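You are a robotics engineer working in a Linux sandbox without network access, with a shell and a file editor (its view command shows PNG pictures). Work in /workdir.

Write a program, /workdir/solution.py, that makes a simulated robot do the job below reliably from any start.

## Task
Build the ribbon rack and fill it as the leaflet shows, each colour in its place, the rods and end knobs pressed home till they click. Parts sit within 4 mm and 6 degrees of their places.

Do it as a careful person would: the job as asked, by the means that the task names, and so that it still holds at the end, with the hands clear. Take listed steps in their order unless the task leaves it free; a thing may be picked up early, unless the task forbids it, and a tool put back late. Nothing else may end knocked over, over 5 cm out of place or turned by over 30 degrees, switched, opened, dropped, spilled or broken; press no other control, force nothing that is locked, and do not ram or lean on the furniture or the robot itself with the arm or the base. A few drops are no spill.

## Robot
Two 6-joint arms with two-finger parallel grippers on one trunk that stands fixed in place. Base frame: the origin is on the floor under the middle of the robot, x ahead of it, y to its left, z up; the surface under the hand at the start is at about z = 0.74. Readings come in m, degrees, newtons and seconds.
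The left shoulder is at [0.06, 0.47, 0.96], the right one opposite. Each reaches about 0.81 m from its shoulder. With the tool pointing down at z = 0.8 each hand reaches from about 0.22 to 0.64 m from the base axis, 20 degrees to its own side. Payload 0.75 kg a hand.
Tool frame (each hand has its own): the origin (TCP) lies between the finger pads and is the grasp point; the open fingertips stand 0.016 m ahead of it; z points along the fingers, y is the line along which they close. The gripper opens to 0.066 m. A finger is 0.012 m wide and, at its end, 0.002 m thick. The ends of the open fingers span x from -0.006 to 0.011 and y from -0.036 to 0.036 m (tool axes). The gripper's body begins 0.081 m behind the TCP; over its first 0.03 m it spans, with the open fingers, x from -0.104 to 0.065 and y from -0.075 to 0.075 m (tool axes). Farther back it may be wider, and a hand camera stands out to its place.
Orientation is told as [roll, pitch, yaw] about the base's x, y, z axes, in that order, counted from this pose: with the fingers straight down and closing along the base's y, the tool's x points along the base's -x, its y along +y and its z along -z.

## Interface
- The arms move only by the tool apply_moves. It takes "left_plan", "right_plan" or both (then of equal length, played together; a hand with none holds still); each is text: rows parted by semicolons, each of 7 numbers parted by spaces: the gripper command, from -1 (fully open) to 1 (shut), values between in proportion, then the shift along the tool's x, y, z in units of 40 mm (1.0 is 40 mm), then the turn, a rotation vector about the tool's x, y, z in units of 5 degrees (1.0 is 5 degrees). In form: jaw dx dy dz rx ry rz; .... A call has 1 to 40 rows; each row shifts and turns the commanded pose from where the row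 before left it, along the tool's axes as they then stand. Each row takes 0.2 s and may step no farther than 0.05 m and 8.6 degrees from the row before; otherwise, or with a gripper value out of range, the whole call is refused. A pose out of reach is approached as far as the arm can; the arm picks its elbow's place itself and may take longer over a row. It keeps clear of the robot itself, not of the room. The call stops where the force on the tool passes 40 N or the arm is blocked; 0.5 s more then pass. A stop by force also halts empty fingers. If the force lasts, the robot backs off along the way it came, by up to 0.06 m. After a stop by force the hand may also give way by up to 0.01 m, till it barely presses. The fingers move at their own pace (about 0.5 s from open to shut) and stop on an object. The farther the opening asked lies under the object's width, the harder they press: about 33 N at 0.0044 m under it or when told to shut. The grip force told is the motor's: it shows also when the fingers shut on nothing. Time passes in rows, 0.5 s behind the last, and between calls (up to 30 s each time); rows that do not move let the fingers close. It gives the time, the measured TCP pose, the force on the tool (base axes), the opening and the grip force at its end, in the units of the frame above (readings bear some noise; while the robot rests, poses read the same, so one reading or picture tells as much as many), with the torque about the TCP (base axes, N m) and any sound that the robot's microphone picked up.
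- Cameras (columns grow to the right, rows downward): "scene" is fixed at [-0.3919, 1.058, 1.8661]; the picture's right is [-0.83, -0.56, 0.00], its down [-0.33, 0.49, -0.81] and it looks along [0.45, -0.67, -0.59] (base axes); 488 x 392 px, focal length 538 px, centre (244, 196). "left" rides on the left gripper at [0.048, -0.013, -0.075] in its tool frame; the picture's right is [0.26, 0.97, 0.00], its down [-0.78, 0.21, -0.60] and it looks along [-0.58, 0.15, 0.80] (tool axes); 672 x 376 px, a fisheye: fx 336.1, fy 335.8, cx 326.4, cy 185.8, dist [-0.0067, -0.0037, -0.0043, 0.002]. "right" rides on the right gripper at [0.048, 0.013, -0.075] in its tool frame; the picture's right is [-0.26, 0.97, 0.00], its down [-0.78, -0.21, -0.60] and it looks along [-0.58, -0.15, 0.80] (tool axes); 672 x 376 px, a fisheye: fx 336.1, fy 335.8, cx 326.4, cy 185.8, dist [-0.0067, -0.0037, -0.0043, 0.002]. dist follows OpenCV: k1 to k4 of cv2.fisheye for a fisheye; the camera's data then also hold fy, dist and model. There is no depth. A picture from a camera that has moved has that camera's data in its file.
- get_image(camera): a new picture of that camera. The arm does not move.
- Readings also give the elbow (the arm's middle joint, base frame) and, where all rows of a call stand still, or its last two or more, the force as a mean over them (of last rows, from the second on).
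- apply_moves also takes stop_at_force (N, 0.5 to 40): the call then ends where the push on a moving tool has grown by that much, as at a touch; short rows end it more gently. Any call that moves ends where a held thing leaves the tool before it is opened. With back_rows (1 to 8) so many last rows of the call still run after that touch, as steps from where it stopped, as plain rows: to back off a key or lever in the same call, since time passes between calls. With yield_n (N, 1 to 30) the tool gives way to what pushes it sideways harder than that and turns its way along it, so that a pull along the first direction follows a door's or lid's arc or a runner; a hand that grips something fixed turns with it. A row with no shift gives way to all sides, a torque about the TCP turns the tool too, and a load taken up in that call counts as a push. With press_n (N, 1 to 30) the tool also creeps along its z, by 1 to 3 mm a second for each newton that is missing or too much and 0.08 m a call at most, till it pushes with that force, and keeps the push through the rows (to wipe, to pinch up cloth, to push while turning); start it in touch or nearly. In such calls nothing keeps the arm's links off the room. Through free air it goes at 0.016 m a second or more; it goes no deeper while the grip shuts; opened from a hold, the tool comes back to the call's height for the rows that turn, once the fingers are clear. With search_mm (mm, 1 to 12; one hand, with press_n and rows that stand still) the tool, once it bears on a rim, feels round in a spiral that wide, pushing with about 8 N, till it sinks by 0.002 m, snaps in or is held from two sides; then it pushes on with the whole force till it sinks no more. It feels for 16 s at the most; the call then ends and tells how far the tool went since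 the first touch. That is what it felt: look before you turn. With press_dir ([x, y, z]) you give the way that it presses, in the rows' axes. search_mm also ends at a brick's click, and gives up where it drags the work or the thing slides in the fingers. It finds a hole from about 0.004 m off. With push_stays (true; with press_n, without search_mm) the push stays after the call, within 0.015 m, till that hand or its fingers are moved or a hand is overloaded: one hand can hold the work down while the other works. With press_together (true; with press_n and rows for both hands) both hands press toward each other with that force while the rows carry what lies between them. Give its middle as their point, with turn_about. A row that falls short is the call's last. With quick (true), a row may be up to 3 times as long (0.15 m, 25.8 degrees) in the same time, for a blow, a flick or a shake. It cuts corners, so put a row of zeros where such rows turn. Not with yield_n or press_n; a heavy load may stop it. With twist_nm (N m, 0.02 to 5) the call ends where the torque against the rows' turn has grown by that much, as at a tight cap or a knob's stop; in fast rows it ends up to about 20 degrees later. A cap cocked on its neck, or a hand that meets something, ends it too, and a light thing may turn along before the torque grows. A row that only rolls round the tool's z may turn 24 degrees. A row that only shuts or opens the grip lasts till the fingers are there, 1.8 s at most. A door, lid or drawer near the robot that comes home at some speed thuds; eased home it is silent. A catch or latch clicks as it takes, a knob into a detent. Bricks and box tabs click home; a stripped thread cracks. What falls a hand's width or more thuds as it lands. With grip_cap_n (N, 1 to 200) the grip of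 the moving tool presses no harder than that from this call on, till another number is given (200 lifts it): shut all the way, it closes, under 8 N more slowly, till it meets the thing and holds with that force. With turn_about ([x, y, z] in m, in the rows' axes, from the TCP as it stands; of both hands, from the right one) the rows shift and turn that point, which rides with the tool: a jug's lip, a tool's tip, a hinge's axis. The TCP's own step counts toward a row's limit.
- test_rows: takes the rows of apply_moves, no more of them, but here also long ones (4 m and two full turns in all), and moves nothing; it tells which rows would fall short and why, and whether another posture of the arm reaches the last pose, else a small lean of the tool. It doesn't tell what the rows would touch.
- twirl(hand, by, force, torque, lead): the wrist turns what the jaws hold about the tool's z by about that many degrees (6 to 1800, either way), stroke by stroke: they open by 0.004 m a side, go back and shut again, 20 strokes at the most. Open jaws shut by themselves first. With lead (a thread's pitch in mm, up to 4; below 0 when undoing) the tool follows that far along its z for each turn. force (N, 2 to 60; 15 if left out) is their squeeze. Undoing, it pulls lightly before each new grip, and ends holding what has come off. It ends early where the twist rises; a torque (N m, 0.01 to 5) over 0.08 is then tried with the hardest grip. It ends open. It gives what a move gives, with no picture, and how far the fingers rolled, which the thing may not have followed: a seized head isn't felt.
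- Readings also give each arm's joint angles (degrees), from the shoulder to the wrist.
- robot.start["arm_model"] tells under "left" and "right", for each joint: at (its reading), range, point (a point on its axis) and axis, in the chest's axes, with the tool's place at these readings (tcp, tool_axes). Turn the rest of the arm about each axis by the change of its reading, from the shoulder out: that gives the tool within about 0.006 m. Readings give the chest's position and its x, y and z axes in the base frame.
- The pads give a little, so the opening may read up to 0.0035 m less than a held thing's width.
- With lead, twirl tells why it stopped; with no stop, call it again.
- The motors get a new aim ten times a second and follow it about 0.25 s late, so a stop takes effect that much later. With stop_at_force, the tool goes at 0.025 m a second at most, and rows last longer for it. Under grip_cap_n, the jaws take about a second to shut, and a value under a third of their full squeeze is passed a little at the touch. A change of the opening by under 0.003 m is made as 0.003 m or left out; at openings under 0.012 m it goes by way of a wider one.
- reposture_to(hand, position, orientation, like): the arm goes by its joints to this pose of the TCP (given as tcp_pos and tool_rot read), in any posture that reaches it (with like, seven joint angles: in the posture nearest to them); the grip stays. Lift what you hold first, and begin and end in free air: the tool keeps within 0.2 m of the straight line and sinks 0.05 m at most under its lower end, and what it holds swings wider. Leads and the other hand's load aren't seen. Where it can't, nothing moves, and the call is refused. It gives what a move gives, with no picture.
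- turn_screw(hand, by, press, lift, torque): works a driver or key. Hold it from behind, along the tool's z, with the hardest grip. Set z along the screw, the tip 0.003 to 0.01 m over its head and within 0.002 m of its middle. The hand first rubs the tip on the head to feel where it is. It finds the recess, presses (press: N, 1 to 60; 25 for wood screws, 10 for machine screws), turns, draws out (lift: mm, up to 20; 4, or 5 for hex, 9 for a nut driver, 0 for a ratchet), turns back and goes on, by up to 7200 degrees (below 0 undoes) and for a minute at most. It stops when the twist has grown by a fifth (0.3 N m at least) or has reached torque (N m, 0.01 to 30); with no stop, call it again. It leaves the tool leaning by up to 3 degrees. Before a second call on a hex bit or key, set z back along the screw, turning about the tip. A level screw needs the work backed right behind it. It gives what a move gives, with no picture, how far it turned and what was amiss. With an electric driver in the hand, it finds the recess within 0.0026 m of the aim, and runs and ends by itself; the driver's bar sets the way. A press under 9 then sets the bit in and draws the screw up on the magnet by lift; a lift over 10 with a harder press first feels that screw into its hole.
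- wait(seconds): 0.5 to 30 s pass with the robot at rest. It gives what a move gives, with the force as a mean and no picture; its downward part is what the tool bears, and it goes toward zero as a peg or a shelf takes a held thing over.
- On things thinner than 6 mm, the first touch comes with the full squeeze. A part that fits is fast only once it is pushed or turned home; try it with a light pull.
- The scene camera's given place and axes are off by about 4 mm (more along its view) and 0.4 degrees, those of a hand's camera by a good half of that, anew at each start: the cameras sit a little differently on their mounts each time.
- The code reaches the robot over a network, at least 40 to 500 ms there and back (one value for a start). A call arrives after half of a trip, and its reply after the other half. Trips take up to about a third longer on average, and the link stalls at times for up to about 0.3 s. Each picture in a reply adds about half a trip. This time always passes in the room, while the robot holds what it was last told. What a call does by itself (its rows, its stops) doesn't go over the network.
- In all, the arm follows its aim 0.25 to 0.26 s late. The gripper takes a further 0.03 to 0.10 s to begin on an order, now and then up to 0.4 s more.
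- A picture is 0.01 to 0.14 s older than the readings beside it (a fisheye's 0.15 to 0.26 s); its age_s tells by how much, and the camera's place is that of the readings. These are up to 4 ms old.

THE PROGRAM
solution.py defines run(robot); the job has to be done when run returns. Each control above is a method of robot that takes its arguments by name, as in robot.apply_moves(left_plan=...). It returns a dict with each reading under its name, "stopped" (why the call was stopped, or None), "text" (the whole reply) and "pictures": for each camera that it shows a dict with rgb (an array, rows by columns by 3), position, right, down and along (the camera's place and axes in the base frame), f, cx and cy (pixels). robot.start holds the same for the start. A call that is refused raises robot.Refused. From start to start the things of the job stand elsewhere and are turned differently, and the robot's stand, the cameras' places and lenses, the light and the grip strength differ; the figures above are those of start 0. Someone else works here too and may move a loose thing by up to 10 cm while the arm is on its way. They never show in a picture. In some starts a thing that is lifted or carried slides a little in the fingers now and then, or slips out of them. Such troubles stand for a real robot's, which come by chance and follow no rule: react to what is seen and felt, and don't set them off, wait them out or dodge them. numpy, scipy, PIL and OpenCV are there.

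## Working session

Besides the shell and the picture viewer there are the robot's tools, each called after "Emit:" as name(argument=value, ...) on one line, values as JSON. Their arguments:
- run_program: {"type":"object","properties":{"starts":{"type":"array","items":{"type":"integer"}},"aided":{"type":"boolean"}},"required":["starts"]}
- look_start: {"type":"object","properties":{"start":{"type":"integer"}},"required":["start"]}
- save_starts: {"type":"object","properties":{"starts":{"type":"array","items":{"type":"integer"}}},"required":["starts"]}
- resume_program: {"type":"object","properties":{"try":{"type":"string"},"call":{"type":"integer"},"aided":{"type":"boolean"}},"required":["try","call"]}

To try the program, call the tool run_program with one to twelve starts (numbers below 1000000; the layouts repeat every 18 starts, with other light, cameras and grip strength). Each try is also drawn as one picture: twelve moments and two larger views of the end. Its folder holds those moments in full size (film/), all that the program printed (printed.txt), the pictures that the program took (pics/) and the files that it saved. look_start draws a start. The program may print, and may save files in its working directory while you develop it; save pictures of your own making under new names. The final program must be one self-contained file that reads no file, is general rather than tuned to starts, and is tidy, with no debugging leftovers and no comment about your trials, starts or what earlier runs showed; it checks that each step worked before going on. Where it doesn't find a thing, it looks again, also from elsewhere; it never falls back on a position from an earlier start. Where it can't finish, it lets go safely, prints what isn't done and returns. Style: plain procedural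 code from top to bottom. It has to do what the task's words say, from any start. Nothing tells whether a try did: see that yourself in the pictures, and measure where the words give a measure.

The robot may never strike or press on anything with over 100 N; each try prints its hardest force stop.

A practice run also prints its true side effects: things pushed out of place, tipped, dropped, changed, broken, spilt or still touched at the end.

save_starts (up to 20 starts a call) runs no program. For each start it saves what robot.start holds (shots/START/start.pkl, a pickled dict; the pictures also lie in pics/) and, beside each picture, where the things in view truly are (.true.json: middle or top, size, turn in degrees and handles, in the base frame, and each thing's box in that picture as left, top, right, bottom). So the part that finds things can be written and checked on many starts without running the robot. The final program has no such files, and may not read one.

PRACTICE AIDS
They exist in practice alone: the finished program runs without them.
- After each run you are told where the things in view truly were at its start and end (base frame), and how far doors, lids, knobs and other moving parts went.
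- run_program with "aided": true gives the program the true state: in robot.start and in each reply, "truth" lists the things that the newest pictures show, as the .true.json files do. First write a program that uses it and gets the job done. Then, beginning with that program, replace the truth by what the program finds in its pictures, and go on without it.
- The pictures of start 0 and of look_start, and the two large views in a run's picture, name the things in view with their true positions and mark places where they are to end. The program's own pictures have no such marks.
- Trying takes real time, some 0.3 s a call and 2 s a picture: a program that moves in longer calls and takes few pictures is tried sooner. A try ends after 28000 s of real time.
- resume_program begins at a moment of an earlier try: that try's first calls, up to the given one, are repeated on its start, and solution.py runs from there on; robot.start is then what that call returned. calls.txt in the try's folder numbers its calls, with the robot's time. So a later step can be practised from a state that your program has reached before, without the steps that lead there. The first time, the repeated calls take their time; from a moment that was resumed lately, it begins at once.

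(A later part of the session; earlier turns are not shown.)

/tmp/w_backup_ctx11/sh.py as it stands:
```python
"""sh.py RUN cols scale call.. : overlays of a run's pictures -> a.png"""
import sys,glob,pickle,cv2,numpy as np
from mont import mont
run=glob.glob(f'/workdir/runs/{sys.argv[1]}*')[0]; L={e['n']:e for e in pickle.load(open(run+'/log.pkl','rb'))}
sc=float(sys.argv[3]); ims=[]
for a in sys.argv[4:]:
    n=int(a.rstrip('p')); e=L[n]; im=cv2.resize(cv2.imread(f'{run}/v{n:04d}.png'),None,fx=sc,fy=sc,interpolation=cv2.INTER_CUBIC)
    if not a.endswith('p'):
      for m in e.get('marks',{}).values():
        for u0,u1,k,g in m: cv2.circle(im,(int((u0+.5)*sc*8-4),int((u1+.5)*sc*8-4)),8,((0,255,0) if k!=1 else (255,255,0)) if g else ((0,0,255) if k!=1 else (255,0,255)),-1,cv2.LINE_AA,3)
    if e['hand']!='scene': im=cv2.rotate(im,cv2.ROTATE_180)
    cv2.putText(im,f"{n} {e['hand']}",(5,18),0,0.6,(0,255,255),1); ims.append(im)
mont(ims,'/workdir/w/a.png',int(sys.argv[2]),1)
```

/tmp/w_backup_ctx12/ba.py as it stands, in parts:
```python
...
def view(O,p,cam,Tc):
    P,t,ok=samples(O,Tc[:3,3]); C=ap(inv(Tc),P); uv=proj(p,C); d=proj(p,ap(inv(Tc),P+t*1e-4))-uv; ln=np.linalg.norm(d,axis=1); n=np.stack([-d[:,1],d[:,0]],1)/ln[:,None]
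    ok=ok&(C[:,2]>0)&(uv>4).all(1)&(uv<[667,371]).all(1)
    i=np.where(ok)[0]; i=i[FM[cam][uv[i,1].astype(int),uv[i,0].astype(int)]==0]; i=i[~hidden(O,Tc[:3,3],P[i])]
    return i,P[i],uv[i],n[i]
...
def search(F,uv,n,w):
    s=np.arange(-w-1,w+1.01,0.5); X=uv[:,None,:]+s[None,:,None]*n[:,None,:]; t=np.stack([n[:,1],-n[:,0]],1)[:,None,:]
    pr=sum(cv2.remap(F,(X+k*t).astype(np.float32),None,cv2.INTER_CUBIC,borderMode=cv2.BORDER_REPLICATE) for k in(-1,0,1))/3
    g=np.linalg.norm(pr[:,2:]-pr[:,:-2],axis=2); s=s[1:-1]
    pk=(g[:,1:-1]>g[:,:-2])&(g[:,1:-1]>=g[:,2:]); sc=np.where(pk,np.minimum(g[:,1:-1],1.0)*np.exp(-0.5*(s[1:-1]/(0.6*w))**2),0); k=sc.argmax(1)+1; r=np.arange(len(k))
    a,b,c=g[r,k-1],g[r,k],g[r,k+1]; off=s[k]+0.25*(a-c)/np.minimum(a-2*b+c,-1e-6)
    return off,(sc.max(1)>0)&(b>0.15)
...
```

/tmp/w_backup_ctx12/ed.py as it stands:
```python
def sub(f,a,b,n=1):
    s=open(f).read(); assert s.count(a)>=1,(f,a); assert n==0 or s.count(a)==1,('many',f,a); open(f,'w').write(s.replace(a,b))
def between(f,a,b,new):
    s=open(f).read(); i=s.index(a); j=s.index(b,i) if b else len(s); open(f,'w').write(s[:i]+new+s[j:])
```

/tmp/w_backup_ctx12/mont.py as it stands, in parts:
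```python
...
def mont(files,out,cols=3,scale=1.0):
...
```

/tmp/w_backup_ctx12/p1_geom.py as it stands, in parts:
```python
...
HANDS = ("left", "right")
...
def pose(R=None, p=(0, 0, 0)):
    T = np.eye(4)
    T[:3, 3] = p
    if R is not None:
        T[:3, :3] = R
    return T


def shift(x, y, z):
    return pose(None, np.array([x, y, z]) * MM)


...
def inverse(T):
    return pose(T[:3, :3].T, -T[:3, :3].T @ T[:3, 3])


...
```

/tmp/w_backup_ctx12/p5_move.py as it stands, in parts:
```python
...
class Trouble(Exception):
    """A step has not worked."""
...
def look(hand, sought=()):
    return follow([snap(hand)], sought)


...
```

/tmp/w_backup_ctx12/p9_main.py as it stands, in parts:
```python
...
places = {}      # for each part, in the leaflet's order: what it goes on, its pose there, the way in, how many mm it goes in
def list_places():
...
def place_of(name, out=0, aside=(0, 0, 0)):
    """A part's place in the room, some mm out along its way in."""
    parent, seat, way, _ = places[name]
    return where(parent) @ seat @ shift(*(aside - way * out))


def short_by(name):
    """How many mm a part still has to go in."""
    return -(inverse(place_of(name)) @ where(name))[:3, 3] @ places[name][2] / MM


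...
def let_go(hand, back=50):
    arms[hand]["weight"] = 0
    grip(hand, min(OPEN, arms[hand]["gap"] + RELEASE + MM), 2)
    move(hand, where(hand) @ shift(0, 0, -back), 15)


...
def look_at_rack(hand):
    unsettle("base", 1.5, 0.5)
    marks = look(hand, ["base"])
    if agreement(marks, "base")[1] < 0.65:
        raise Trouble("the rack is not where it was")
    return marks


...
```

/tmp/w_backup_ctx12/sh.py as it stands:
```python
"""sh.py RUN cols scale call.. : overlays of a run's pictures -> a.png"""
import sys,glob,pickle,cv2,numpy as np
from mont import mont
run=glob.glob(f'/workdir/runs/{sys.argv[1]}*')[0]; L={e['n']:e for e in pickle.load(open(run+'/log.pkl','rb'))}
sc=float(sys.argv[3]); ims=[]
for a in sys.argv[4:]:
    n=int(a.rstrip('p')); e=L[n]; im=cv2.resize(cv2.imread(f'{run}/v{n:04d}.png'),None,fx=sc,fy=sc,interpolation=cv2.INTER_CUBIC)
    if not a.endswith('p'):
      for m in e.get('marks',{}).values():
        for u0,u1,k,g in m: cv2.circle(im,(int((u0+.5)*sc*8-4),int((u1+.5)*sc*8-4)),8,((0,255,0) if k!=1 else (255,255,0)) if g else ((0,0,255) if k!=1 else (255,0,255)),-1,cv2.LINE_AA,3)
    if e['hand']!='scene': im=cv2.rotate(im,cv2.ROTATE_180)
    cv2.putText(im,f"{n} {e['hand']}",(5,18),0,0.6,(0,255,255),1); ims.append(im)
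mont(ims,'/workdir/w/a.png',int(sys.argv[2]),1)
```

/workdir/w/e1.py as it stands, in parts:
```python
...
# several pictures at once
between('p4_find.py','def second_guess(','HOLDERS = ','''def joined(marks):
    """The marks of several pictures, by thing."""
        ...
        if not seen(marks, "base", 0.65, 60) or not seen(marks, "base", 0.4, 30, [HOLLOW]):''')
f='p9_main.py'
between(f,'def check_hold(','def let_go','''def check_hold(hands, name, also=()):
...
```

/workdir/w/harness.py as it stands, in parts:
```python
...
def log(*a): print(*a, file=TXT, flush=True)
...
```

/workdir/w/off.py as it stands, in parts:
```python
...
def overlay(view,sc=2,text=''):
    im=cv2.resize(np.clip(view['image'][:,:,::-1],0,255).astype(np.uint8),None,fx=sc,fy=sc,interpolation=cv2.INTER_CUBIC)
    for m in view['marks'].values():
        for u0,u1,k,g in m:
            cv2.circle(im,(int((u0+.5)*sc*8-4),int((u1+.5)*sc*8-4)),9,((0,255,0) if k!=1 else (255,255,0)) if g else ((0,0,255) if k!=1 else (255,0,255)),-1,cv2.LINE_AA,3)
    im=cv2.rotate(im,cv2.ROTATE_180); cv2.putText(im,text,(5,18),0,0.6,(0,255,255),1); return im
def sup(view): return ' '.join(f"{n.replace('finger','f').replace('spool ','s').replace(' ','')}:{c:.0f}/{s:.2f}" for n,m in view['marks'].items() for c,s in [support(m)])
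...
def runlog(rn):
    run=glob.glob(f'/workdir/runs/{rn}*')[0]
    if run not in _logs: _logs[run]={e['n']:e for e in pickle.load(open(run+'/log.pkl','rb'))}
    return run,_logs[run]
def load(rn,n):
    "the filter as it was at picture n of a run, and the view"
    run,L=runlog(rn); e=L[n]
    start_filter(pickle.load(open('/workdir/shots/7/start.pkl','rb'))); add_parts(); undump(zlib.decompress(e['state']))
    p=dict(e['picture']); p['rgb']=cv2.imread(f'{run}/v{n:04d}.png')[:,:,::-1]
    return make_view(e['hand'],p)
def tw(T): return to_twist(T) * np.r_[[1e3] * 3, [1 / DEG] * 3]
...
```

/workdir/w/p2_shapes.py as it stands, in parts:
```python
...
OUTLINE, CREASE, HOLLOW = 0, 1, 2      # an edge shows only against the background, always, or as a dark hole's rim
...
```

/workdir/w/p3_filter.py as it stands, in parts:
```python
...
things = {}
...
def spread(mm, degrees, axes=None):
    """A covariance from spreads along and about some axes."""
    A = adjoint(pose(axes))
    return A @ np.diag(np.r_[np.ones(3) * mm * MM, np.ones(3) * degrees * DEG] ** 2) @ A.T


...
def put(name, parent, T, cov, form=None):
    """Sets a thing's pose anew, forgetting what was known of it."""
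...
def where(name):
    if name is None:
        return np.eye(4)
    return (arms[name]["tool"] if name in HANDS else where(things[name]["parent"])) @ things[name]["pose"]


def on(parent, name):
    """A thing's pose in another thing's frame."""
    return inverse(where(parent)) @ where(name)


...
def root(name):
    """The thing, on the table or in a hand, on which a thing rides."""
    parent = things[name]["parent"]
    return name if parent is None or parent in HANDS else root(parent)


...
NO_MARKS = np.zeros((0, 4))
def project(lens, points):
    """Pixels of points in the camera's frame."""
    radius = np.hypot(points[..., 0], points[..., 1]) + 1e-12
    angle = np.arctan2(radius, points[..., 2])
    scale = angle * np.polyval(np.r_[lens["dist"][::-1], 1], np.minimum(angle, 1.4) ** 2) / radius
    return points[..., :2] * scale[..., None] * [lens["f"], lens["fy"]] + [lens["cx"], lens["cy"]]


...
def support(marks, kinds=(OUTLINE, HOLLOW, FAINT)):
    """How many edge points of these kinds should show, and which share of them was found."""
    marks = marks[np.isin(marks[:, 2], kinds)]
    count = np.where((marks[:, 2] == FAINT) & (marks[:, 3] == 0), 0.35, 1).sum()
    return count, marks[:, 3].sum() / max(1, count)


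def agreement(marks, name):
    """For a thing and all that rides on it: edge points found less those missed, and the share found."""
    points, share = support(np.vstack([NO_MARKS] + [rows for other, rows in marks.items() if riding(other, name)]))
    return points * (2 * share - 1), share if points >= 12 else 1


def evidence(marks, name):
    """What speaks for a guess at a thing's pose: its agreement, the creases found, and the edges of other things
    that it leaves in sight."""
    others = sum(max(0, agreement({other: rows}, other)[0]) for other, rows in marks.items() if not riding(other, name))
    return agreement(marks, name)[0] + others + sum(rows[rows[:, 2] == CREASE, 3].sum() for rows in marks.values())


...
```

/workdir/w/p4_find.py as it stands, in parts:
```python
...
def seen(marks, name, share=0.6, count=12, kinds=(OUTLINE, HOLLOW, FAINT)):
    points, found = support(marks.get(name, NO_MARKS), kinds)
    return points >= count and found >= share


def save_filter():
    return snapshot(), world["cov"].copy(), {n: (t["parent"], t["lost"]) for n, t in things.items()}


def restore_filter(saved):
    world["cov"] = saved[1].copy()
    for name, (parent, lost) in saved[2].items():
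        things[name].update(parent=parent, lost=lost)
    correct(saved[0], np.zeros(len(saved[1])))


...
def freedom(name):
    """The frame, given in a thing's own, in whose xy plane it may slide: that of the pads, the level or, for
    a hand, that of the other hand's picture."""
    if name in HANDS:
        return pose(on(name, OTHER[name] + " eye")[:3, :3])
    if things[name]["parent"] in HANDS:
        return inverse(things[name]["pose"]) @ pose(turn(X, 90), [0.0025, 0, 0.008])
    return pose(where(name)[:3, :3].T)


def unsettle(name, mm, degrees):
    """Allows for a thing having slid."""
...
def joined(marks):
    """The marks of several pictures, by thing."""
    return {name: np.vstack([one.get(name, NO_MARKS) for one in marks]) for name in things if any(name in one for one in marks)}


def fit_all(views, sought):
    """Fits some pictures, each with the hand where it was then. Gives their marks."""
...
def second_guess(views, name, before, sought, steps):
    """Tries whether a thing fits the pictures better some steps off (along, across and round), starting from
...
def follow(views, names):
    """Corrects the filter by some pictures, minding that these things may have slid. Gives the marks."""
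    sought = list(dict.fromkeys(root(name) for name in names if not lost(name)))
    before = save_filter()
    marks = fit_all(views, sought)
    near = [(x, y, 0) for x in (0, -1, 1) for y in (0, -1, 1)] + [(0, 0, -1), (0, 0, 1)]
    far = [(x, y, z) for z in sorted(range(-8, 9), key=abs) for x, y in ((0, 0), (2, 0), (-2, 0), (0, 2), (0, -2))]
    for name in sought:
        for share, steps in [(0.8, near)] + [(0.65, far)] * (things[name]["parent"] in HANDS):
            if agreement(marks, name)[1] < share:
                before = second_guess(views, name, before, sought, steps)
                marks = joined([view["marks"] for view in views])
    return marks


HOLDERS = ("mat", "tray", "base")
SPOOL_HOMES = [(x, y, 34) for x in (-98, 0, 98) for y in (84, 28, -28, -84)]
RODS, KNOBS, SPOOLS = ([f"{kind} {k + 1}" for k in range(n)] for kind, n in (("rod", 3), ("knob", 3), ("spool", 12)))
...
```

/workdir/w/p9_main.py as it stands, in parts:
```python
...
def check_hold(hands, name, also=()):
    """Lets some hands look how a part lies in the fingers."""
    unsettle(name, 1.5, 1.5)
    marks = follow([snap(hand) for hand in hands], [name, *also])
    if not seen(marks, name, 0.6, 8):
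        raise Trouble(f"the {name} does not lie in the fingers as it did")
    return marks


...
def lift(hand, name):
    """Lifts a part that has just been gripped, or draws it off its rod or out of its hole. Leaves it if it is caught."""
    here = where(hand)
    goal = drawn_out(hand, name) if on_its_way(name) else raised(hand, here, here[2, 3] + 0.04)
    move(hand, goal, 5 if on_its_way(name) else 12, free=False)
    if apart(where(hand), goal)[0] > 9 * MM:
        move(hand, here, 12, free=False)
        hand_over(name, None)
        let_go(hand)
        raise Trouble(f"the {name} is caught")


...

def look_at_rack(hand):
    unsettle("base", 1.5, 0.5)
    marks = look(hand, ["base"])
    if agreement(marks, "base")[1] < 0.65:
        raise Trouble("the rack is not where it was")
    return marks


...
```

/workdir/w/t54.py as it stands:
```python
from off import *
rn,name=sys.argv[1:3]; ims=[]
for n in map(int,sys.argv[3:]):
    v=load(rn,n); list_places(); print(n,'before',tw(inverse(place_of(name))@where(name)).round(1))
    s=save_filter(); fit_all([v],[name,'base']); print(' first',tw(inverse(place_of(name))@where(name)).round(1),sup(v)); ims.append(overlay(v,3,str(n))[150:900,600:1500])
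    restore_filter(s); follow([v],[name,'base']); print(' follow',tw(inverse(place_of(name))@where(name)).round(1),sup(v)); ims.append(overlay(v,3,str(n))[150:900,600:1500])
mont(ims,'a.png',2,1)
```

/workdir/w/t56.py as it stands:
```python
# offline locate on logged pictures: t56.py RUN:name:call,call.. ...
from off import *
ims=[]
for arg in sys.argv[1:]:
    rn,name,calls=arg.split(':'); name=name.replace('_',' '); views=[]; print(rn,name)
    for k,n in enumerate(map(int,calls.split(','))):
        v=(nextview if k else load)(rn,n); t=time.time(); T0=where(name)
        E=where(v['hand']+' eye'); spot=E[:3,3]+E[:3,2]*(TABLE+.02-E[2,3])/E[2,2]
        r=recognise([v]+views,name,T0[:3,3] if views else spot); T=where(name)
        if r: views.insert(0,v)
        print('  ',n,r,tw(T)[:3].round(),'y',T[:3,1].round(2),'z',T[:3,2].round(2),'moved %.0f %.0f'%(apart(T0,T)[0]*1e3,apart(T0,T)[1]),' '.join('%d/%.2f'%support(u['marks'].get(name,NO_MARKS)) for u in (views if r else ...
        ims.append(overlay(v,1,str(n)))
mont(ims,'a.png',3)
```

```bash
cd /workdir/w; (python3 t56.py 028_start257:bar:19,21,23,25 029_start261:bar:19,21,23,25,27 030_start293:bar:19,21,23,25,27 030_start303:bar:19,21,23,25,27 028_start261:rod_2:152,155,157 028_start267:knob_2:492,494 029_start260:bar:566,568 > /tmp/o1.txt 2>&1 &) ; python3 t56.py 029_start267:rod_3:213,215 029_start267:knob_1:477,479,481,483 029_start274:bar:588,590 030_start291:upright:134,136 030_start296:knob_3:529,531 030_start296:bar:598,600 033_start302:bar:605,607 033_start314:bar:557,559 | cut -c1-150; sleep 25; cut -c1-150 /tmp/o1.txt; python3 t54.py 033_start301 'spool 8' 314 | cut -c1-200
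```

```text
029_start267 rod 3
   213 True [504. 114. 757.] y [0.02 1.   0.07] z [ 0.   -0.07  1.  ] moved 26 5 36/0.94 1.7s
   215 True [502. 113. 762.] y [0.09 1.   0.  ] z [ 0. -0.  1.] moved 5 5 76/0.94 38/0.97 1.6s
029_start267 knob 1
   477 True [438. 104. 754.] y [-0.05  0.03  1.  ] z [-0.   -1.    0.03] moved 32 88 18/1.00 1.8s
   479 True [437. 106. 758.] y [-0.07  0.01  1.  ] z [-0.   -1.    0.01] moved 4 2 42/0.95 22/0.95 3.0s
   481 True [437. 106. 758.] y [-0.07 -0.02  1.  ] z [ 0.   -1.   -0.02] moved 0 2 10/1.00 42/0.88 22/0.95 4.5s
   483 True [437. 106. 758.] y [-0.07  0.    1.  ] z [ 0. -1.  0.] moved 0 1 22/0.91 10/1.00 42/0.88 22/0.95 5.1s
029_start274 bar
   588 True [316. 210. 747.] y [ 0.33 -0.94  0.01] z [-0.94 -0.33 -0.05] moved 35 177 83/0.96 2.3s
   590 True [316. 211. 748.] y [ 0.34 -0.94  0.  ] z [-0.94 -0.34 -0.07] moved 1 1 121/0.97 82/0.97 2.9s
030_start291 upright
   134 True [554. 434. 763.] y [0.7  0.71 0.01] z [-0.01 -0.    1.  ] moved 1 1 154/0.97 2.1s
   136 True [554. 434. 763.] y [0.7  0.71 0.  ] z [-0. -0.  1.] moved 0 0 165/0.99 154/0.97 4.0s
030_start296 knob 3
   529 True [382. 257. 760.] y [0.3  0.95 0.02] z [ 0.01  0.02 -1.  ] moved 31 180 23/1.00 1.2s
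   531 True [383. 257. 759.] y [0.29 0.96 0.06] z [ 0.02  0.06 -1.  ] moved 2 2 36/1.00 22/1.00 2.0s
030_start296 bar
   598 True [291. 343. 755.] y [-0.47 -0.86 -0.21] z [-0.81  0.52 -0.28] moved 9 11 116/0.91 1.9s
   600 True [293. 343. 752.] y [-0.54 -0.84  0.  ] z [-0.84  0.54 -0.07] moved 4 18 118/0.97 118/0.89 2.7s
033_start302 bar
   605 True [349. 257. 775.] y [-0.4  -0.92  0.03] z [-0.23  0.13  0.96] moved 25 18 84/0.87 3.3s
   607 True [364. 249. 752.] y [ 0.38  0.93 -0.01] z [ 0.93 -0.38 -0.  ] moved 29 179 106/0.97 51/0.96 4.9s
033_start314 bar
   557 True [293. 343. 752.] y [-0.54 -0.84 -0.03] z [-0.84  0.54 -0.05] moved 9 20 111/0.93 1.8s
   559 True [293. 344. 753.] y [-0.55 -0.83 -0.  ] z [-0.83  0.55 -0.07] moved 1 2 116/0.95 114/0.92 2.4s
028_start257 bar
   19 True [255. 214. 773.] y [-0.36 -0.93  0.01] z [-0.07  0.04  1.  ] moved 96 159 30/0.90 2.6s
   21 False [255. 213. 773.] y [-0.36 -0.93  0.01] z [-0.07  0.04  1.  ] moved 0 0 5/1.00 30/0.93 6.6s
   23 False [255. 213. 773.] y [-0.36 -0.93  0.01] z [-0.07  0.04  1.  ] moved 0 0 0/0.00 30/0.87 5.0s
   25 True [257. 216. 777.] y [-0.3  -0.95 -0.06] z [-0.03 -0.05  1.  ] moved 6 7 81/0.99 33/0.82 4.8s
029_start261 bar
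   19 True [338. 154. 754.] y [-0.48  0.88 -0.03] z [-0.03 -0.05 -1.  ] moved 89 177 55/0.84 2.3s
   21 False [338. 154. 754.] y [-0.48  0.88 -0.03] z [-0.03 -0.05 -1.  ] moved 0 0 0/0.00 52/0.82 5.3s
   23 False [338. 154. 754.] y [-0.48  0.88 -0.03] z [-0.03 -0.05 -1.  ] moved 0 0 0/0.00 51/0.81 4.2s
   25 True [328. 162. 775.] y [-0.48  0.88 -0.01] z [-0.02 -0.    1.  ] moved 24 176 42/1.00 43/0.88 5.3s
   27 True [328. 162. 773.] y [-0.48  0.88 -0.  ] z [-0.02 -0.01  1.  ] moved 1 0 88/0.98 45/1.00 45/0.84 8.5s
030_start293 bar
   19 True [253. 218. 774.] y [-0.37 -0.93  0.01] z [0.01 0.01 1.  ] moved 95 158 30/0.90 2.4s
   21 False [253. 218. 774.] y [-0.37 -0.93  0.01] z [0.01 0.01 1.  ] moved 0 0 0/0.00 30/0.90 5.9s
   23 False [252. 218. 774.] y [-0.37 -0.93  0.01] z [0.01 0.01 1.  ] moved 0 0 0/0.00 30/0.87 4.9s
   25 True [253. 218. 777.] y [-0.31 -0.95 -0.05] z [-0.02 -0.05  1.  ] moved 3 5 79/0.98 31/0.94 4.7s
   27 True [254. 218. 777.] y [-0.31 -0.95 -0.05] z [-0.02 -0.05  1.  ] moved 0 0 83/0.94 78/0.97 31/0.94 7.8s
030_start303 bar
   19 False [345. 141. 781.] y [-0.19  0.98  0.  ] z [ 0. -0.  1.] moved 0 0 49/0.65 4.2s
314 before [ -0.7 -11.9   0.3   0.    0.1  -0.1]
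 first [  0.1 -11.8   0.9  -0.2   0.1   0. ] rightf-1:50/1.00 rightf1:63/0.44 tray:28/0.93 base:76/0.93 rod2:19/1.00 s1:48/0.88 s2:34/0.94 s3:37/0.78 s4:22/1.00 s8:33/0.61 s9:23/0.91 s11:8/1.00
 follow [  0.1 -11.8   0.9  -0.2   0.1   0. ] rightf-1:50/1.00 rightf1:63/0.44 tray:28/0.93 base:76/0.93 rod2:19/1.00 s1:48/0.88 s2:34/0.94 s3:37/0.78 s4:22/1.00 s8:33/0.61 s9:23/0.91 s11:8/1.00
```

```bash
cd /workdir/w; tail -5 /tmp/o1.txt | cut -c1-150; python3 sh.py 029_start261 3 0.8 19p 21p 23p; cp a.png b.png;  python3 sh.py 028_start257 3 0.8 19p 21p 23p; cp a.png c.png; python3 sh.py 030_start303 3 0.8 19p 21p 23p; python3 -c "
import cv2,numpy as np
cv2.imwrite('a.png',np.vstack([cv2.imread(f) for f in ('b.png','c.png','a.png')]))"; grep -n "def gaze" -A12 p5_move.py p6_plan.py; grep -n "def plan_gaze" -A24 p6_plan.py
```

```text
030_start303 bar
   19 False [345. 141. 781.] y [-0.19  0.98  0.  ] z [ 0. -0.  1.] moved 0 0 49/0.65 4.2s
   21 True [328.  68. 778.] y [-0.76  0.65  0.05] z [0.07 0.   1.  ] moved 75 39 34/0.76 3.4s
   23 False [328.  68. 778.] y [-0.76  0.65  0.05] z [0.07 0.   1.  ] moved 0 0 0/0.00 42/0.95 4.8s
   25 True [332.  61. 773.] y [-0.77  0.64  0.01] z [ 0.01 -0.    1.  ] moved 9 3 29/0.93 40/0.99 5.3s
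p6_plan.py:122:def gaze(target, distance, azimuth, slant):
p6_plan.py-123-    """The tool's pose at which its camera has a target in the clear part of its picture."""
p6_plan.py-124-    R = tool_pose(target, azimuth, slant - 27)
p6_plan.py-125-    return R @ pose(None, -turn(Y, -27) @ Z * distance) @ shift(-48, 0, 75)
p6_plan.py-126-
p6_plan.py-127-
p6_plan.py-128-def bearing(hand, point):
p6_plan.py-129-    """The direction in which a point lies from a hand's shoulder."""
p6_plan.py-130-    way = point - shoulder(hand)
p6_plan.py-131-    return np.arctan2(way[1], way[0]) / DEG
p6_plan.py-132-
p6_plan.py-133-
p6_plan.py-134-def hand_solids(hand, G, opening):
147:def plan_gaze(hand, target, distance, azimuth, slant, other_tools=()):
148-    """A pose with a clear view of a target, near to the wanted one. other_tools: where the other hand will be."""
149-    other = OTHER[hand]
150-    groups = [obstacles(hand, [name for name in things if other_tools and riding(name, other)])]
151-    groups += [hand_solids(other, T, OPEN) for T in other_tools]
152-    points, best = hand_points(hand, arms[hand]["gap"], True), (0, None)
153-    for cost, further, swung, tilted in sorted((further / 0.5 + abs(swung) / 200 + abs(tilted) / 120, further, swung, tilted)
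154-                                               for further in (0, 0.05, 0.11) for swung in range(-90, 91, 15)
155-                                               for tilted in (-30, -15, 0, 12)):
156-        T = gaze(target, distance + further, azimuth + swung, slant + tilted)
157-        worth = min(ease(hand, T) / 15, 1) * np.exp(-cost)
158-        if worth > best[0]:
159-            worth *= min([(clearance(apply(T, points), group, 0.05) - 0.02) / 0.03 for group in groups]
160-                         + [(arm_gap(hand, T, P) - 0.16) / 0.05 for P in other_tools])
161-        if worth > best[0]:
162-            worth *= 0.3 if any(in_the_way(apply(T, [0.048, 0, -0.075]), target, group) for group in groups) else 1
163-            best = max(best, (worth, T), key=lambda option: option[0])
164-    if best[1] is None:
165-        raise Trouble(f"the {hand} hand finds no place to look from")
166-    return best[1]
```

View /workdir/w/a.png

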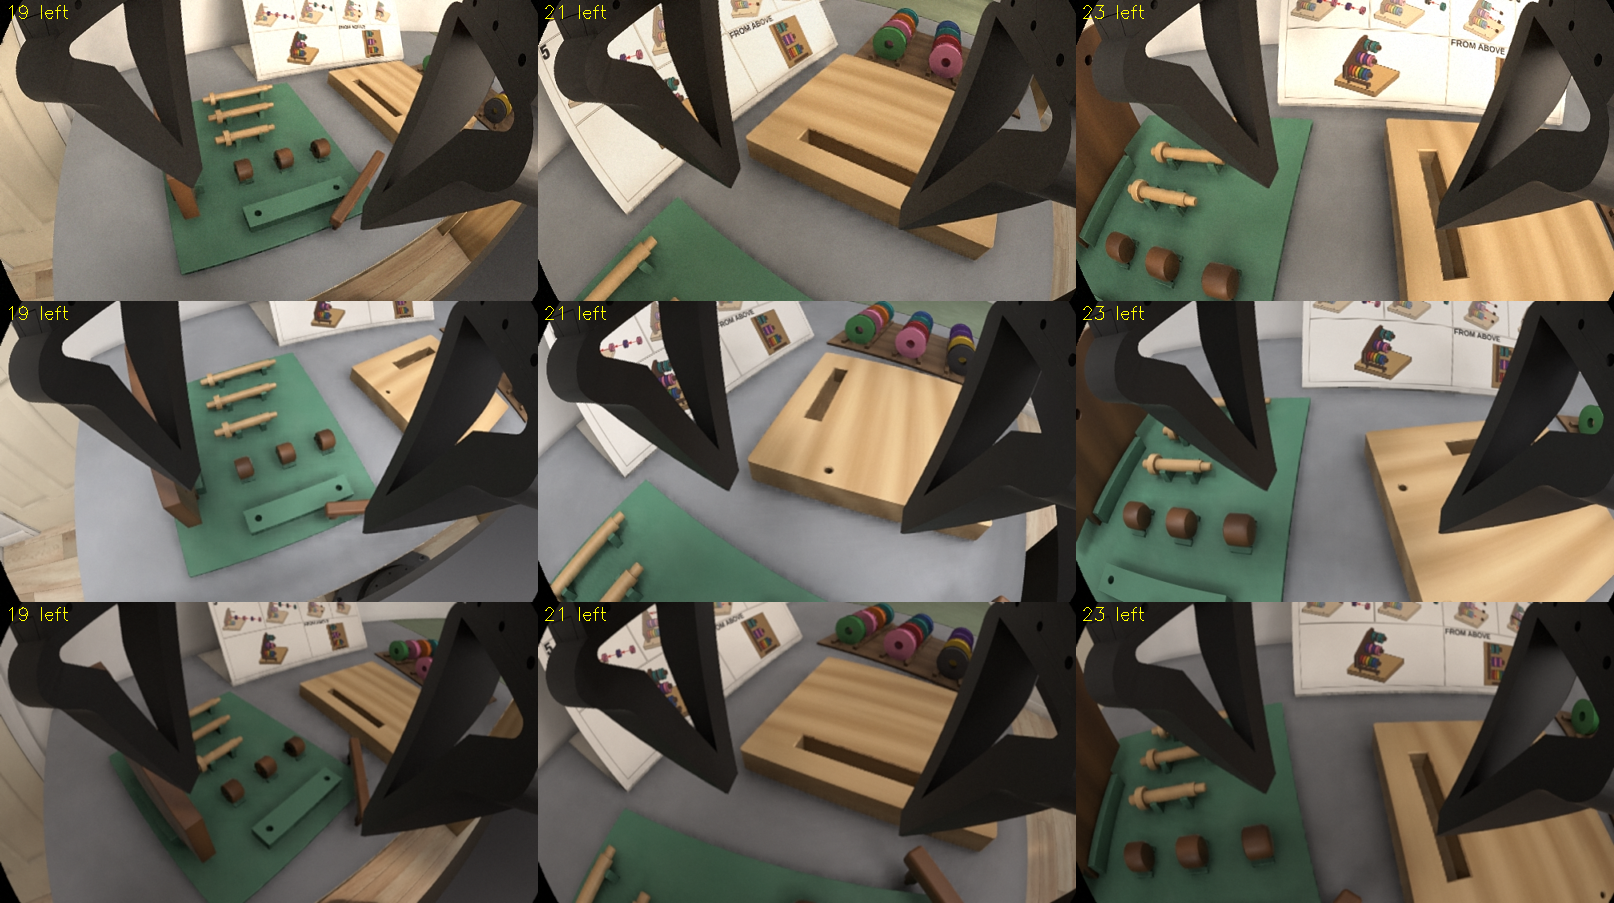

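```bash
cd /workdir/w; cat > t57.py <<'E'
import re,glob,collections,numpy as np
order="red orange yellow green blue purple pink purple pink teal black teal".split()
S=collections.defaultdict(list); low=[]
for f in sorted(glob.glob('../runs/03[03]*/log.txt')):
    k=-1; cur=None; last=None
    for l in open(f):
        m=re.match(r'step \w+ spool (\d+)',l)
        if m:
            cur=m.group(1)
            if cur!=last: k+=1; last=cur
        if l.startswith('== done'): cur=None
        if cur and ' see ' in l and k<12:
            m=re.search(r' s%s:(\d+)/([\d.]+)'%cur,l)
            if m:
                S[order[k]].append(float(m.group(2)))
                if float(m.group(2))<0.72: low.append((f.split('/')[2],l.split()[0],order[k],m.group(1),m.group(2)))
for c,v in S.items(): print(c,len(v),np.percentile(v,[0,1,5,25,50]).round(2))
print(len(low)); print(low[:40])
E
python3 t57.py
```

```text
red 144 [0.68 0.73 0.85 0.9  0.92]
orange 145 [0.85 0.85 0.86 0.89 0.92]
yellow 145 [0.81 0.81 0.86 0.91 0.94]
green 187 [0.19 0.22 0.25 0.82 0.93]
blue 139 [0.75 0.76 0.85 0.93 0.97]
purple 312 [0.   0.   0.52 0.89 0.92]
pink 276 [0.68 0.78 0.85 0.92 0.96]
teal 265 [0.82 0.83 0.86 0.91 0.93]
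black 132 [0.7  0.71 0.79 0.85 0.87]
59
[('030_start289', '#200', 'red', '105', '0.68'), ('030_start289', '#202', 'red', '128', '0.70'), ('030_start289', '#352', 'pink', '40', '0.68'), ('030_start292', '#306', 'green', '109', '0.38'), ('030_start292', '#306', 'green', '109', '0.39'), ('030_start292', '#308', 'green', '109', '0.39'), ('030_start292', '#308', 'green', '109', '0.39'), ('030_start292', '#314', 'green', '109', '0.44'), ('030_start292', '#314', 'green', '109', '0.43'), ('030_start292', '#316', 'green', '109', '0.41'), ('030_start292', '#316', 'green', '109', '0.42'), ('030_start292', '#338', 'green', '109', '0.33'), ('030_start292', '#338', 'green', '109', '0.33'), ('030_start292', '#340', 'green', '109', '0.25'), ('030_start292', '#340', 'green', '109', '0.25'), ('030_start292', '#346', 'green', '109', '0.27'), ('030_start292', '#346', 'green', '109', '0.25'), ('030_start292', '#348', 'green', '109', '0.22'), ('030_start292', '#348', 'green', '109', '0.19'), ('030_start292', '#370', 'green', '109', '0.27'), ('030_start292', '#370', 'green', '109', '0.26'), ('030_start292', '#372', 'green', '109', '0.25'), ('030_start292', '#372', 'green', '109', '0.26'), ('030_start292', '#378', 'green', '109', '0.26'), ('030_start292', '#378', 'green', '109', '0.28'), ('030_start292', '#380', 'green', '109', '0.22'), ('030_start292', '#380', 'green', '109', '0.28'), ('030_start292', '#402', 'green', '109', '0.28'), ('030_start292', '#402', 'green', '109', '0.28'), ('030_start292', '#404', 'green', '109', '0.23'), ('030_start292', '#404', 'green', '109', '0.24'), ('030_start292', '#410', 'green', '109', '0.24'), ('030_start292', '#410', 'green', '109', '0.25'), ('030_start292', '#412', 'green', '109', '0.24'), ('030_start292', '#412', 'green', '109', '0.23'), ('033_start301',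 '#335', 'purple', '91', '0.02'), ('033_start301', '#338', 'purple', '37', '0.14'), ('033_start301', '#338', 'purple', '37', '0.14'), ('033_start301', '#340', 'purple', '41', '0.20'), ('033_start301', '#342', 'purple', '17', '0.53')]
```

```bash
cd /workdir/w; sed -n '/done spool 8/,$p' ../runs/033_start301/log.txt | grep -E "see|TROUBLE|entered|lined|placed" | cut -c1-190 | head -12; cat > t58.py <<'E'
from off import *
rn=sys.argv[1]
for n in map(int,sys.argv[2:]):
    v=load(rn,n); list_places(); names=runlog(rn)[1][n]['names']; B=where('base'); print(n,names)
    s=save_filter(); m=fit_all([v],[root(x) for x in names]); print(' first',tw(inverse(B)@where('base')).round(1),np.round([agreement(m,'base')[0],evidence(m,'base')]),sup(v))
    restore_filter(s); m=follow([v],names); print(' follow',tw(inverse(B)@where('base')).round(1),np.round([agreement(m,'base')[0],evidence(m,'base')]),sup(v))
E
python3 t58.py 033_start301 329 331 | cut -c1-260
```

```text
  #320 r see tray:62/1.00 s3:101/0.94 s4:56/0.91 s7:73/0.89 s12:35/0.91
  #322 r see tray:67/0.99 s3:128/0.91 s4:66/0.83 s7:78/0.90 s12:5/1.00
  #327 r see base:50/0.98 up:73/0.96 rod2:43/1.00 rod3:28/0.92 s3:106/0.89 s8:18/0.00
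  #329 r see base:41/0.93 up:51/0.96 rod1:12/0.52 rod2:37/0.97 rod3:21/0.89 s3:106/0.93 s8:57/0.14
   lined up spool 3 [0. 0. 0.] [-1.2 -1.5 -0.9 -0.2  0.1 -0. ] hold [   3.     0.     5.8  110.6 -103.    -1.3]
  #331 r see base:30/1.00 up:69/1.00 rod2:28/0.28 rod3:4/0.50 s2:2/0.50 s3:96/0.92 s8:28/0.71 s9:13/0.62
   entered spool 3 8 24.7 [ -0.8 -48.7  -1.4   0.3   0.2  -0.3]
  #335 r see mat:25/1.00 base:74/0.80 bar:26/0.88 up:108/0.98 rod2:41/0.84 rod3:49/0.96 knob1:14/1.00 knob2:13/1.00 s2:34/1.00 s3:91/0.02 s6:6/0.67 s9:12/1.00 s11:35/1.00
   placed spool 3 91/0.02 [ 0.   0.  -1.8  0.   0.   0. ] base [421.7 -38.2 768.1   0.   -0.1  -6.7]
TROUBLE spool 3 the spool 3 is not seen in its place
  #338 r see mat:24/0.96 tray:83/0.98 base:97/0.94 up:57/0.96 rod1:3/0.29 rod2:19/0.85 rod3:36/0.86 knob3:7/1.00 s1:26/0.88 s2:10/0.90 s3:37/0.14 s5:26/0.73 s6:7/0.43 s7:35/0.94 s8:38/0.16 s
  #338 r see try base 1 [422. -38. 768.   0.  -0.  -7.] mat:24/0.96 tray:83/0.98 base:97/0.94 up:57/0.96 rod1:3/0.29 rod2:19/0.85 rod3:36/0.86 knob3:7/1.00 s1:25/0.96 s2:10/0.90 s3:37/0.14 s
329 ['spool 3', 'base']
 first [-0.   0.2  0.   0.  -0.   0. ] [ 93. 388.] rightf-1:60/1.00 rightf1:66/0.98 base:41/0.93 upright:51/0.96 rod1:12/0.52 rod2:37/0.97 rod3:21/0.89 s3:106/0.93 s8:57/0.14
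 follow [-0.   0.2  0.   0.  -0.   0. ] [ 93. 388.] rightf-1:60/1.00 rightf1:66/0.98 base:41/0.93 upright:51/0.96 rod1:12/0.52 rod2:37/0.97 rod3:21/0.89 s3:106/0.93 s8:57/0.14
331 ['spool 3', 'base']
 first [-0.1 -0.   0.   0.  -0.  -0.1] [ 71. 396.] rightf-1:61/0.98 rightf1:66/0.94 base:33/0.91 upright:44/1.00 rod1:8/0.36 rod2:29/0.95 rod3:7/1.00 s3:106/0.93 s8:61/0.23 s9:2/1.00
 follow [-0.1 -0.   0.   0.  -0.  -0.1] [ 71. 396.] rightf-1:61/0.98 rightf1:66/0.94 base:33/0.91 upright:44/1.00 rod1:8/0.36 rod2:29/0.95 rod3:7/1.00 s3:106/0.93 s8:61/0.23 s9:2/1.00
```

```bash
cd /workdir/w; cat > /tmp/e.py <<'E'
from ed import *
f='p4_find.py'
sub(f,'''    """The frame, given in a thing's own, in whose xy plane it may slide: that of the pads, the level or, for
    a hand, that of the other hand's picture."""
''','''    """The frame, given in a thing's own, in whose xy plane it may slide: that of the pads, of its rod, the level
    or, for a hand, that of the other hand's picture."""
''')
sub(f,'''    return pose(where(name)[:3, :3].T)


def unsettle''','''    return pose(on(things[name]["parent"] if things[name]["parent"] in RODS else None, name)[:3, :3].T)


def unsettle''')
between(f,'''    for name in sought:
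        for share, steps in''','HOLDERS = (','''    outward = [(0, -y, 0) for y in (0.5, 1, 1.5, 2)]
    guesses = [(name, 0.85, outward) for name in names if name in SPOOLS and things[name]["parent"] in RODS]
    for name in sought:
        guesses += [(name, 0.8, near)] + [(name, 0.65, far)] * (things[name]["parent"] in HANDS)
    for name, share, steps in guesses:
        if agreement(marks, name)[1] < share:
            before = second_guess(views, name, before, sought, steps)
            marks = joined([view["marks"] for view in views])
    return marks


''')
f='p9_main.py'
sub(f,'''def look_at_rack(hand):
    unsettle("base", 1.5, 0.5)
    marks = look(hand, ["base"])''','''def look_at_rack(hand, name="base"):
    unsettle("base", 1.5, 0.5)
    marks = look(hand, [name])''')
sub(f,'''    let_go(hand)
    marks = look_at_rack(hand)
''','''    let_go(hand)
    marks = look_at_rack(hand, name)
''')
sub(f,'''    if not seen(marks, name, 0.6, 8):
        raise Trouble(f"the {name} does not lie''','''    if not seen(marks, name, 0.55, 8):
        raise Trouble(f"the {name} does not lie''')
E
PYTHONPATH=. python3 /tmp/e.py; python3 t54.py 033_start301 'spool 8' 318 | cut -c1-200
cat > t59.py <<'E'
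# post-release look at spools, replayed
from off import *
import re
for f in sorted(glob.glob('../runs/'+sys.argv[1]+'*/log.txt')):
    rn=f.split('/')[2]; L=open(f).read().split('\n'); out=[]
    for i,l in enumerate(L):
        m=re.match(r'   placed (spool \d+) (\d+)/([\d.]+)',l)
        if m and float(m.group(3))<0.87:
            n=int(re.match(r'  #(\d+)',L[i-1]).group(1)); name=m.group(1); v=load(rn,n); list_places()
            k=follow([v],[name]); out.append('%d:%s %d/%.2f %.1f'%(n,name[6:],*support(k.get(name,NO_MARKS)),short_by(name)))
    print(rn,' | '.join(out),flush=True)
E
python3 t59.py 030 > /tmp/o1.txt & python3 t59.py 033; wait; cat /tmp/o1.txt
```

```text
318 before [ 0.   0.  -1.8  0.   0.   0. ]
 first [-0.   0.3 -1.8  0.3  0.  -0.1] rightf-1:77/1.00 rightf1:77/0.88 tray:85/0.99 base:111/0.99 rod2:32/1.00 s1:55/0.84 s2:21/1.00 s3:52/0.77 s4:16/1.00 s8:37/0.76 s9:37/0.86
 follow [-0.   0.3 -1.8  0.3  0.  -0.1] rightf-1:77/1.00 rightf1:77/0.88 tray:85/0.99 base:111/0.99 rod2:32/1.00 s1:55/0.84 s2:21/1.00 s3:52/0.77 s4:16/1.00 s8:37/0.76 s9:37/0.86
033_start298 255:11 99/0.86 -0.4 | 395:7 109/0.85 -0.0
033_start299 212:6 95/0.85 0.2 | 265:9 116/0.88 0.2
033_start300 359:5 109/0.86 1.1
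033_start301 299:9 96/0.79 2.4 | 318:8 37/0.76 -0.3 | 335:3 92/0.02 0.0 | 410:3 105/0.50 0.0
033_start302 286:9 111/0.85 -0.4 | 359:4 103/0.84 0.2
033_start304 292:2 109/0.79 0.6
033_start305 385:4 106/0.84 0.6 | 437:1 111/0.86 -0.6
033_start308 362:4 95/0.79 0.7 | 414:1 100/0.68 0.9
033_start309 394:1 118/0.86 -0.2
033_start310 263:9 98/0.83 1.5 | 335:4 101/0.85 0.8 | 386:1 94/0.79 1.4 | 403:12 124/0.85 0.4
033_start311 281:6 93/0.87 -0.4 | 298:11 96/0.86 -0.2 | 332:9 96/0.73 0.9 | 456:1 96/0.69 0.0
033_start314 265:9 97/0.62 -0.0 | 334:4 95/0.79 2.0 | 351:10 42/0.79 -0.4 | 402:12 124/0.85 -0.0
030_start267 338:5 110/0.85 0.9 | 355:4 117/0.85 0.8 | 425:12 128/0.85 1.0
030_start288 
030_start289 232:11 97/0.86 0.1 | 249:2 94/0.87 -0.6 | 266:9 96/0.76 1.4 | 335:4 97/0.75 1.5 | 352:10 40/0.70 1.3 | 386:1 118/0.87 -0.4 | 403:12 124/0.84 1.0
030_start290 300:9 95/0.84 2.3 | 317:8 39/0.87 0.5 | 355:5 97/0.84 0.9 | 372:4 84/0.83 -0.3 | 423:1 91/0.84 0.5
030_start291 380:9 96/0.83 1.0 | 448:4 39/0.74 -0.3
030_start292 
030_start293 293:9 99/0.74 0.2 | 413:1 118/0.86 -0.3
030_start294 228:11 98/0.85 1.0 | 263:9 73/0.79 1.9 | 384:1 118/0.85 1.2
030_start295 329:4 99/0.85 2.3 | 380:1 103/0.87 0.9
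030_start296 260:2 94/0.85 0.4 | 277:9 92/0.80 0.2 | 294:8 123/0.80 1.4 | 382:7 94/0.86 1.5 | 400:1 96/0.83 1.2
030_start297 268:9 94/0.83 0.1 | 390:1 106/0.85 0.1
030_start303 406:1 118/0.86 0.1
```

```bash
cd /workdir/w; cat > t60.py <<'E'
from off import *
ims=[]
for arg in sys.argv[1:]:
    rn,name,n=arg.split(':'); name=name.replace('_',' '); n=int(n)
    v=load(rn,n); list_places(); s=save_filter(); parent,seat=places[name][:2]; print(arg)
    for out in (0,4,8,12,16):
        restore_filter(s); put(name,parent,seat@shift(0,-out,-1.8),spread([.3,2,.2],[1.5,0,1.5]))
        m=fit_all([v],['base']); print('  ',out,tw(inverse(place_of(name))@where(name)).round(1),'%d/%.2f'%support(m[name]),'crease %d/%.2f'%support(m[name],[CREASE]),np.round([agreement(m,name)[0],evidence(m,name)]))
    restore_filter(s); follow([v],[name]); c=project(v['lens'],on(v['hand']+' eye',name)[:3,3]); c=((np.array([672,376])-c)*2.5).astype(int)
    ims.append(np.pad(overlay(v,2.5,str(n)),((300,300),(300,300),(0,0)))[c[1]+50:c[1]+550,c[0]+50:c[0]+550])
mont(ims,'a.png',4,1)
E
python3 t60.py 033_start301:spool_8:318 033_start314:spool_9:265 033_start308:spool_1:414 033_start311:spool_1:456
```

```text
033_start301:spool_8:318
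   0 [ 0.1  0.9 -1.8  1.7  0.  -0.3] 36/0.83 crease 33/0.00 [ 24. 554.]
   4 [ 0.  -4.  -1.8  0.   0.   0. ] 37/0.08 crease 33/0.15 [-31. 514.]
   8 [-0.  -8.  -1.8  0.   0.   0. ] 45/0.58 crease 33/0.18 [  7. 553.]
   12 [ -0.  -12.   -1.8   0.    0.    0. ] 53/0.57 crease 33/0.18 [  7. 553.]
   16 [ -0.  -16.   -1.8   0.    0.    0. ] 56/0.39 crease 33/0.21 [-12. 535.]
033_start314:spool_9:265
   0 [ 0.   0.  -1.8  0.   0.   0. ] 97/0.63 crease 35/0.83 [ 25. 722.]
   4 [-0.  -4.  -1.8  0.   0.   0. ] 97/0.63 crease 35/0.83 [ 25. 712.]
   8 [ 0.  -1.1 -1.9  0.1  0.   0.4] 97/0.68 crease 35/0.83 [ 35. 725.]
   12 [  0.  -12.   -1.8   0.    0.    0. ] 89/0.06 crease 35/0.00 [-79. 571.]
   16 [  0.  -16.   -1.8   0.    0.    0. ] 78/0.47 crease 35/0.06 [ -4. 637.]
033_start308:spool_1:414
   0 [ 0.3 -1.  -1.9  0.4  0.  -2.1] 99/0.69 crease 34/0.97 [ 37. 644.]
   4 [ 0.3 -1.1 -1.9  0.4  0.  -2.1] 100/0.67 crease 34/1.00 [ 34. 638.]
   8 [ 0.3 -1.2 -1.9  0.3  0.  -2.1] 100/0.68 crease 34/1.00 [ 36. 642.]
   12 [  0.  -12.   -1.8   0.    0.    0. ] 110/0.05 crease 35/0.03 [-100.  451.]
   16 [  0.  -16.   -1.8   0.    0.    0. ] 101/0.43 crease 35/0.00 [-15. 526.]
033_start311:spool_1:456
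   0 [-0.4 -0.  -2.   0.3 -0.   0.4] 96/0.72 crease 35/0.97 [ 42. 640.]
   4 [-0.4 -0.1 -1.9  0.3 -0.   0.4] 96/0.71 crease 35/0.89 [ 40. 635.]
   8 [-0.4 -0.3 -1.9  0.3 -0.   0.3] 96/0.73 crease 35/0.86 [ 44. 637.]
   12 [  0.  -12.   -1.8   0.    0.    0. ] 82/0.34 crease 33/0.00 [-26. 507.]
   16 [  0.  -16.   -1.8   0.    0.    0. ] 80/0.46 crease 34/0.00 [ -6. 515.]
```

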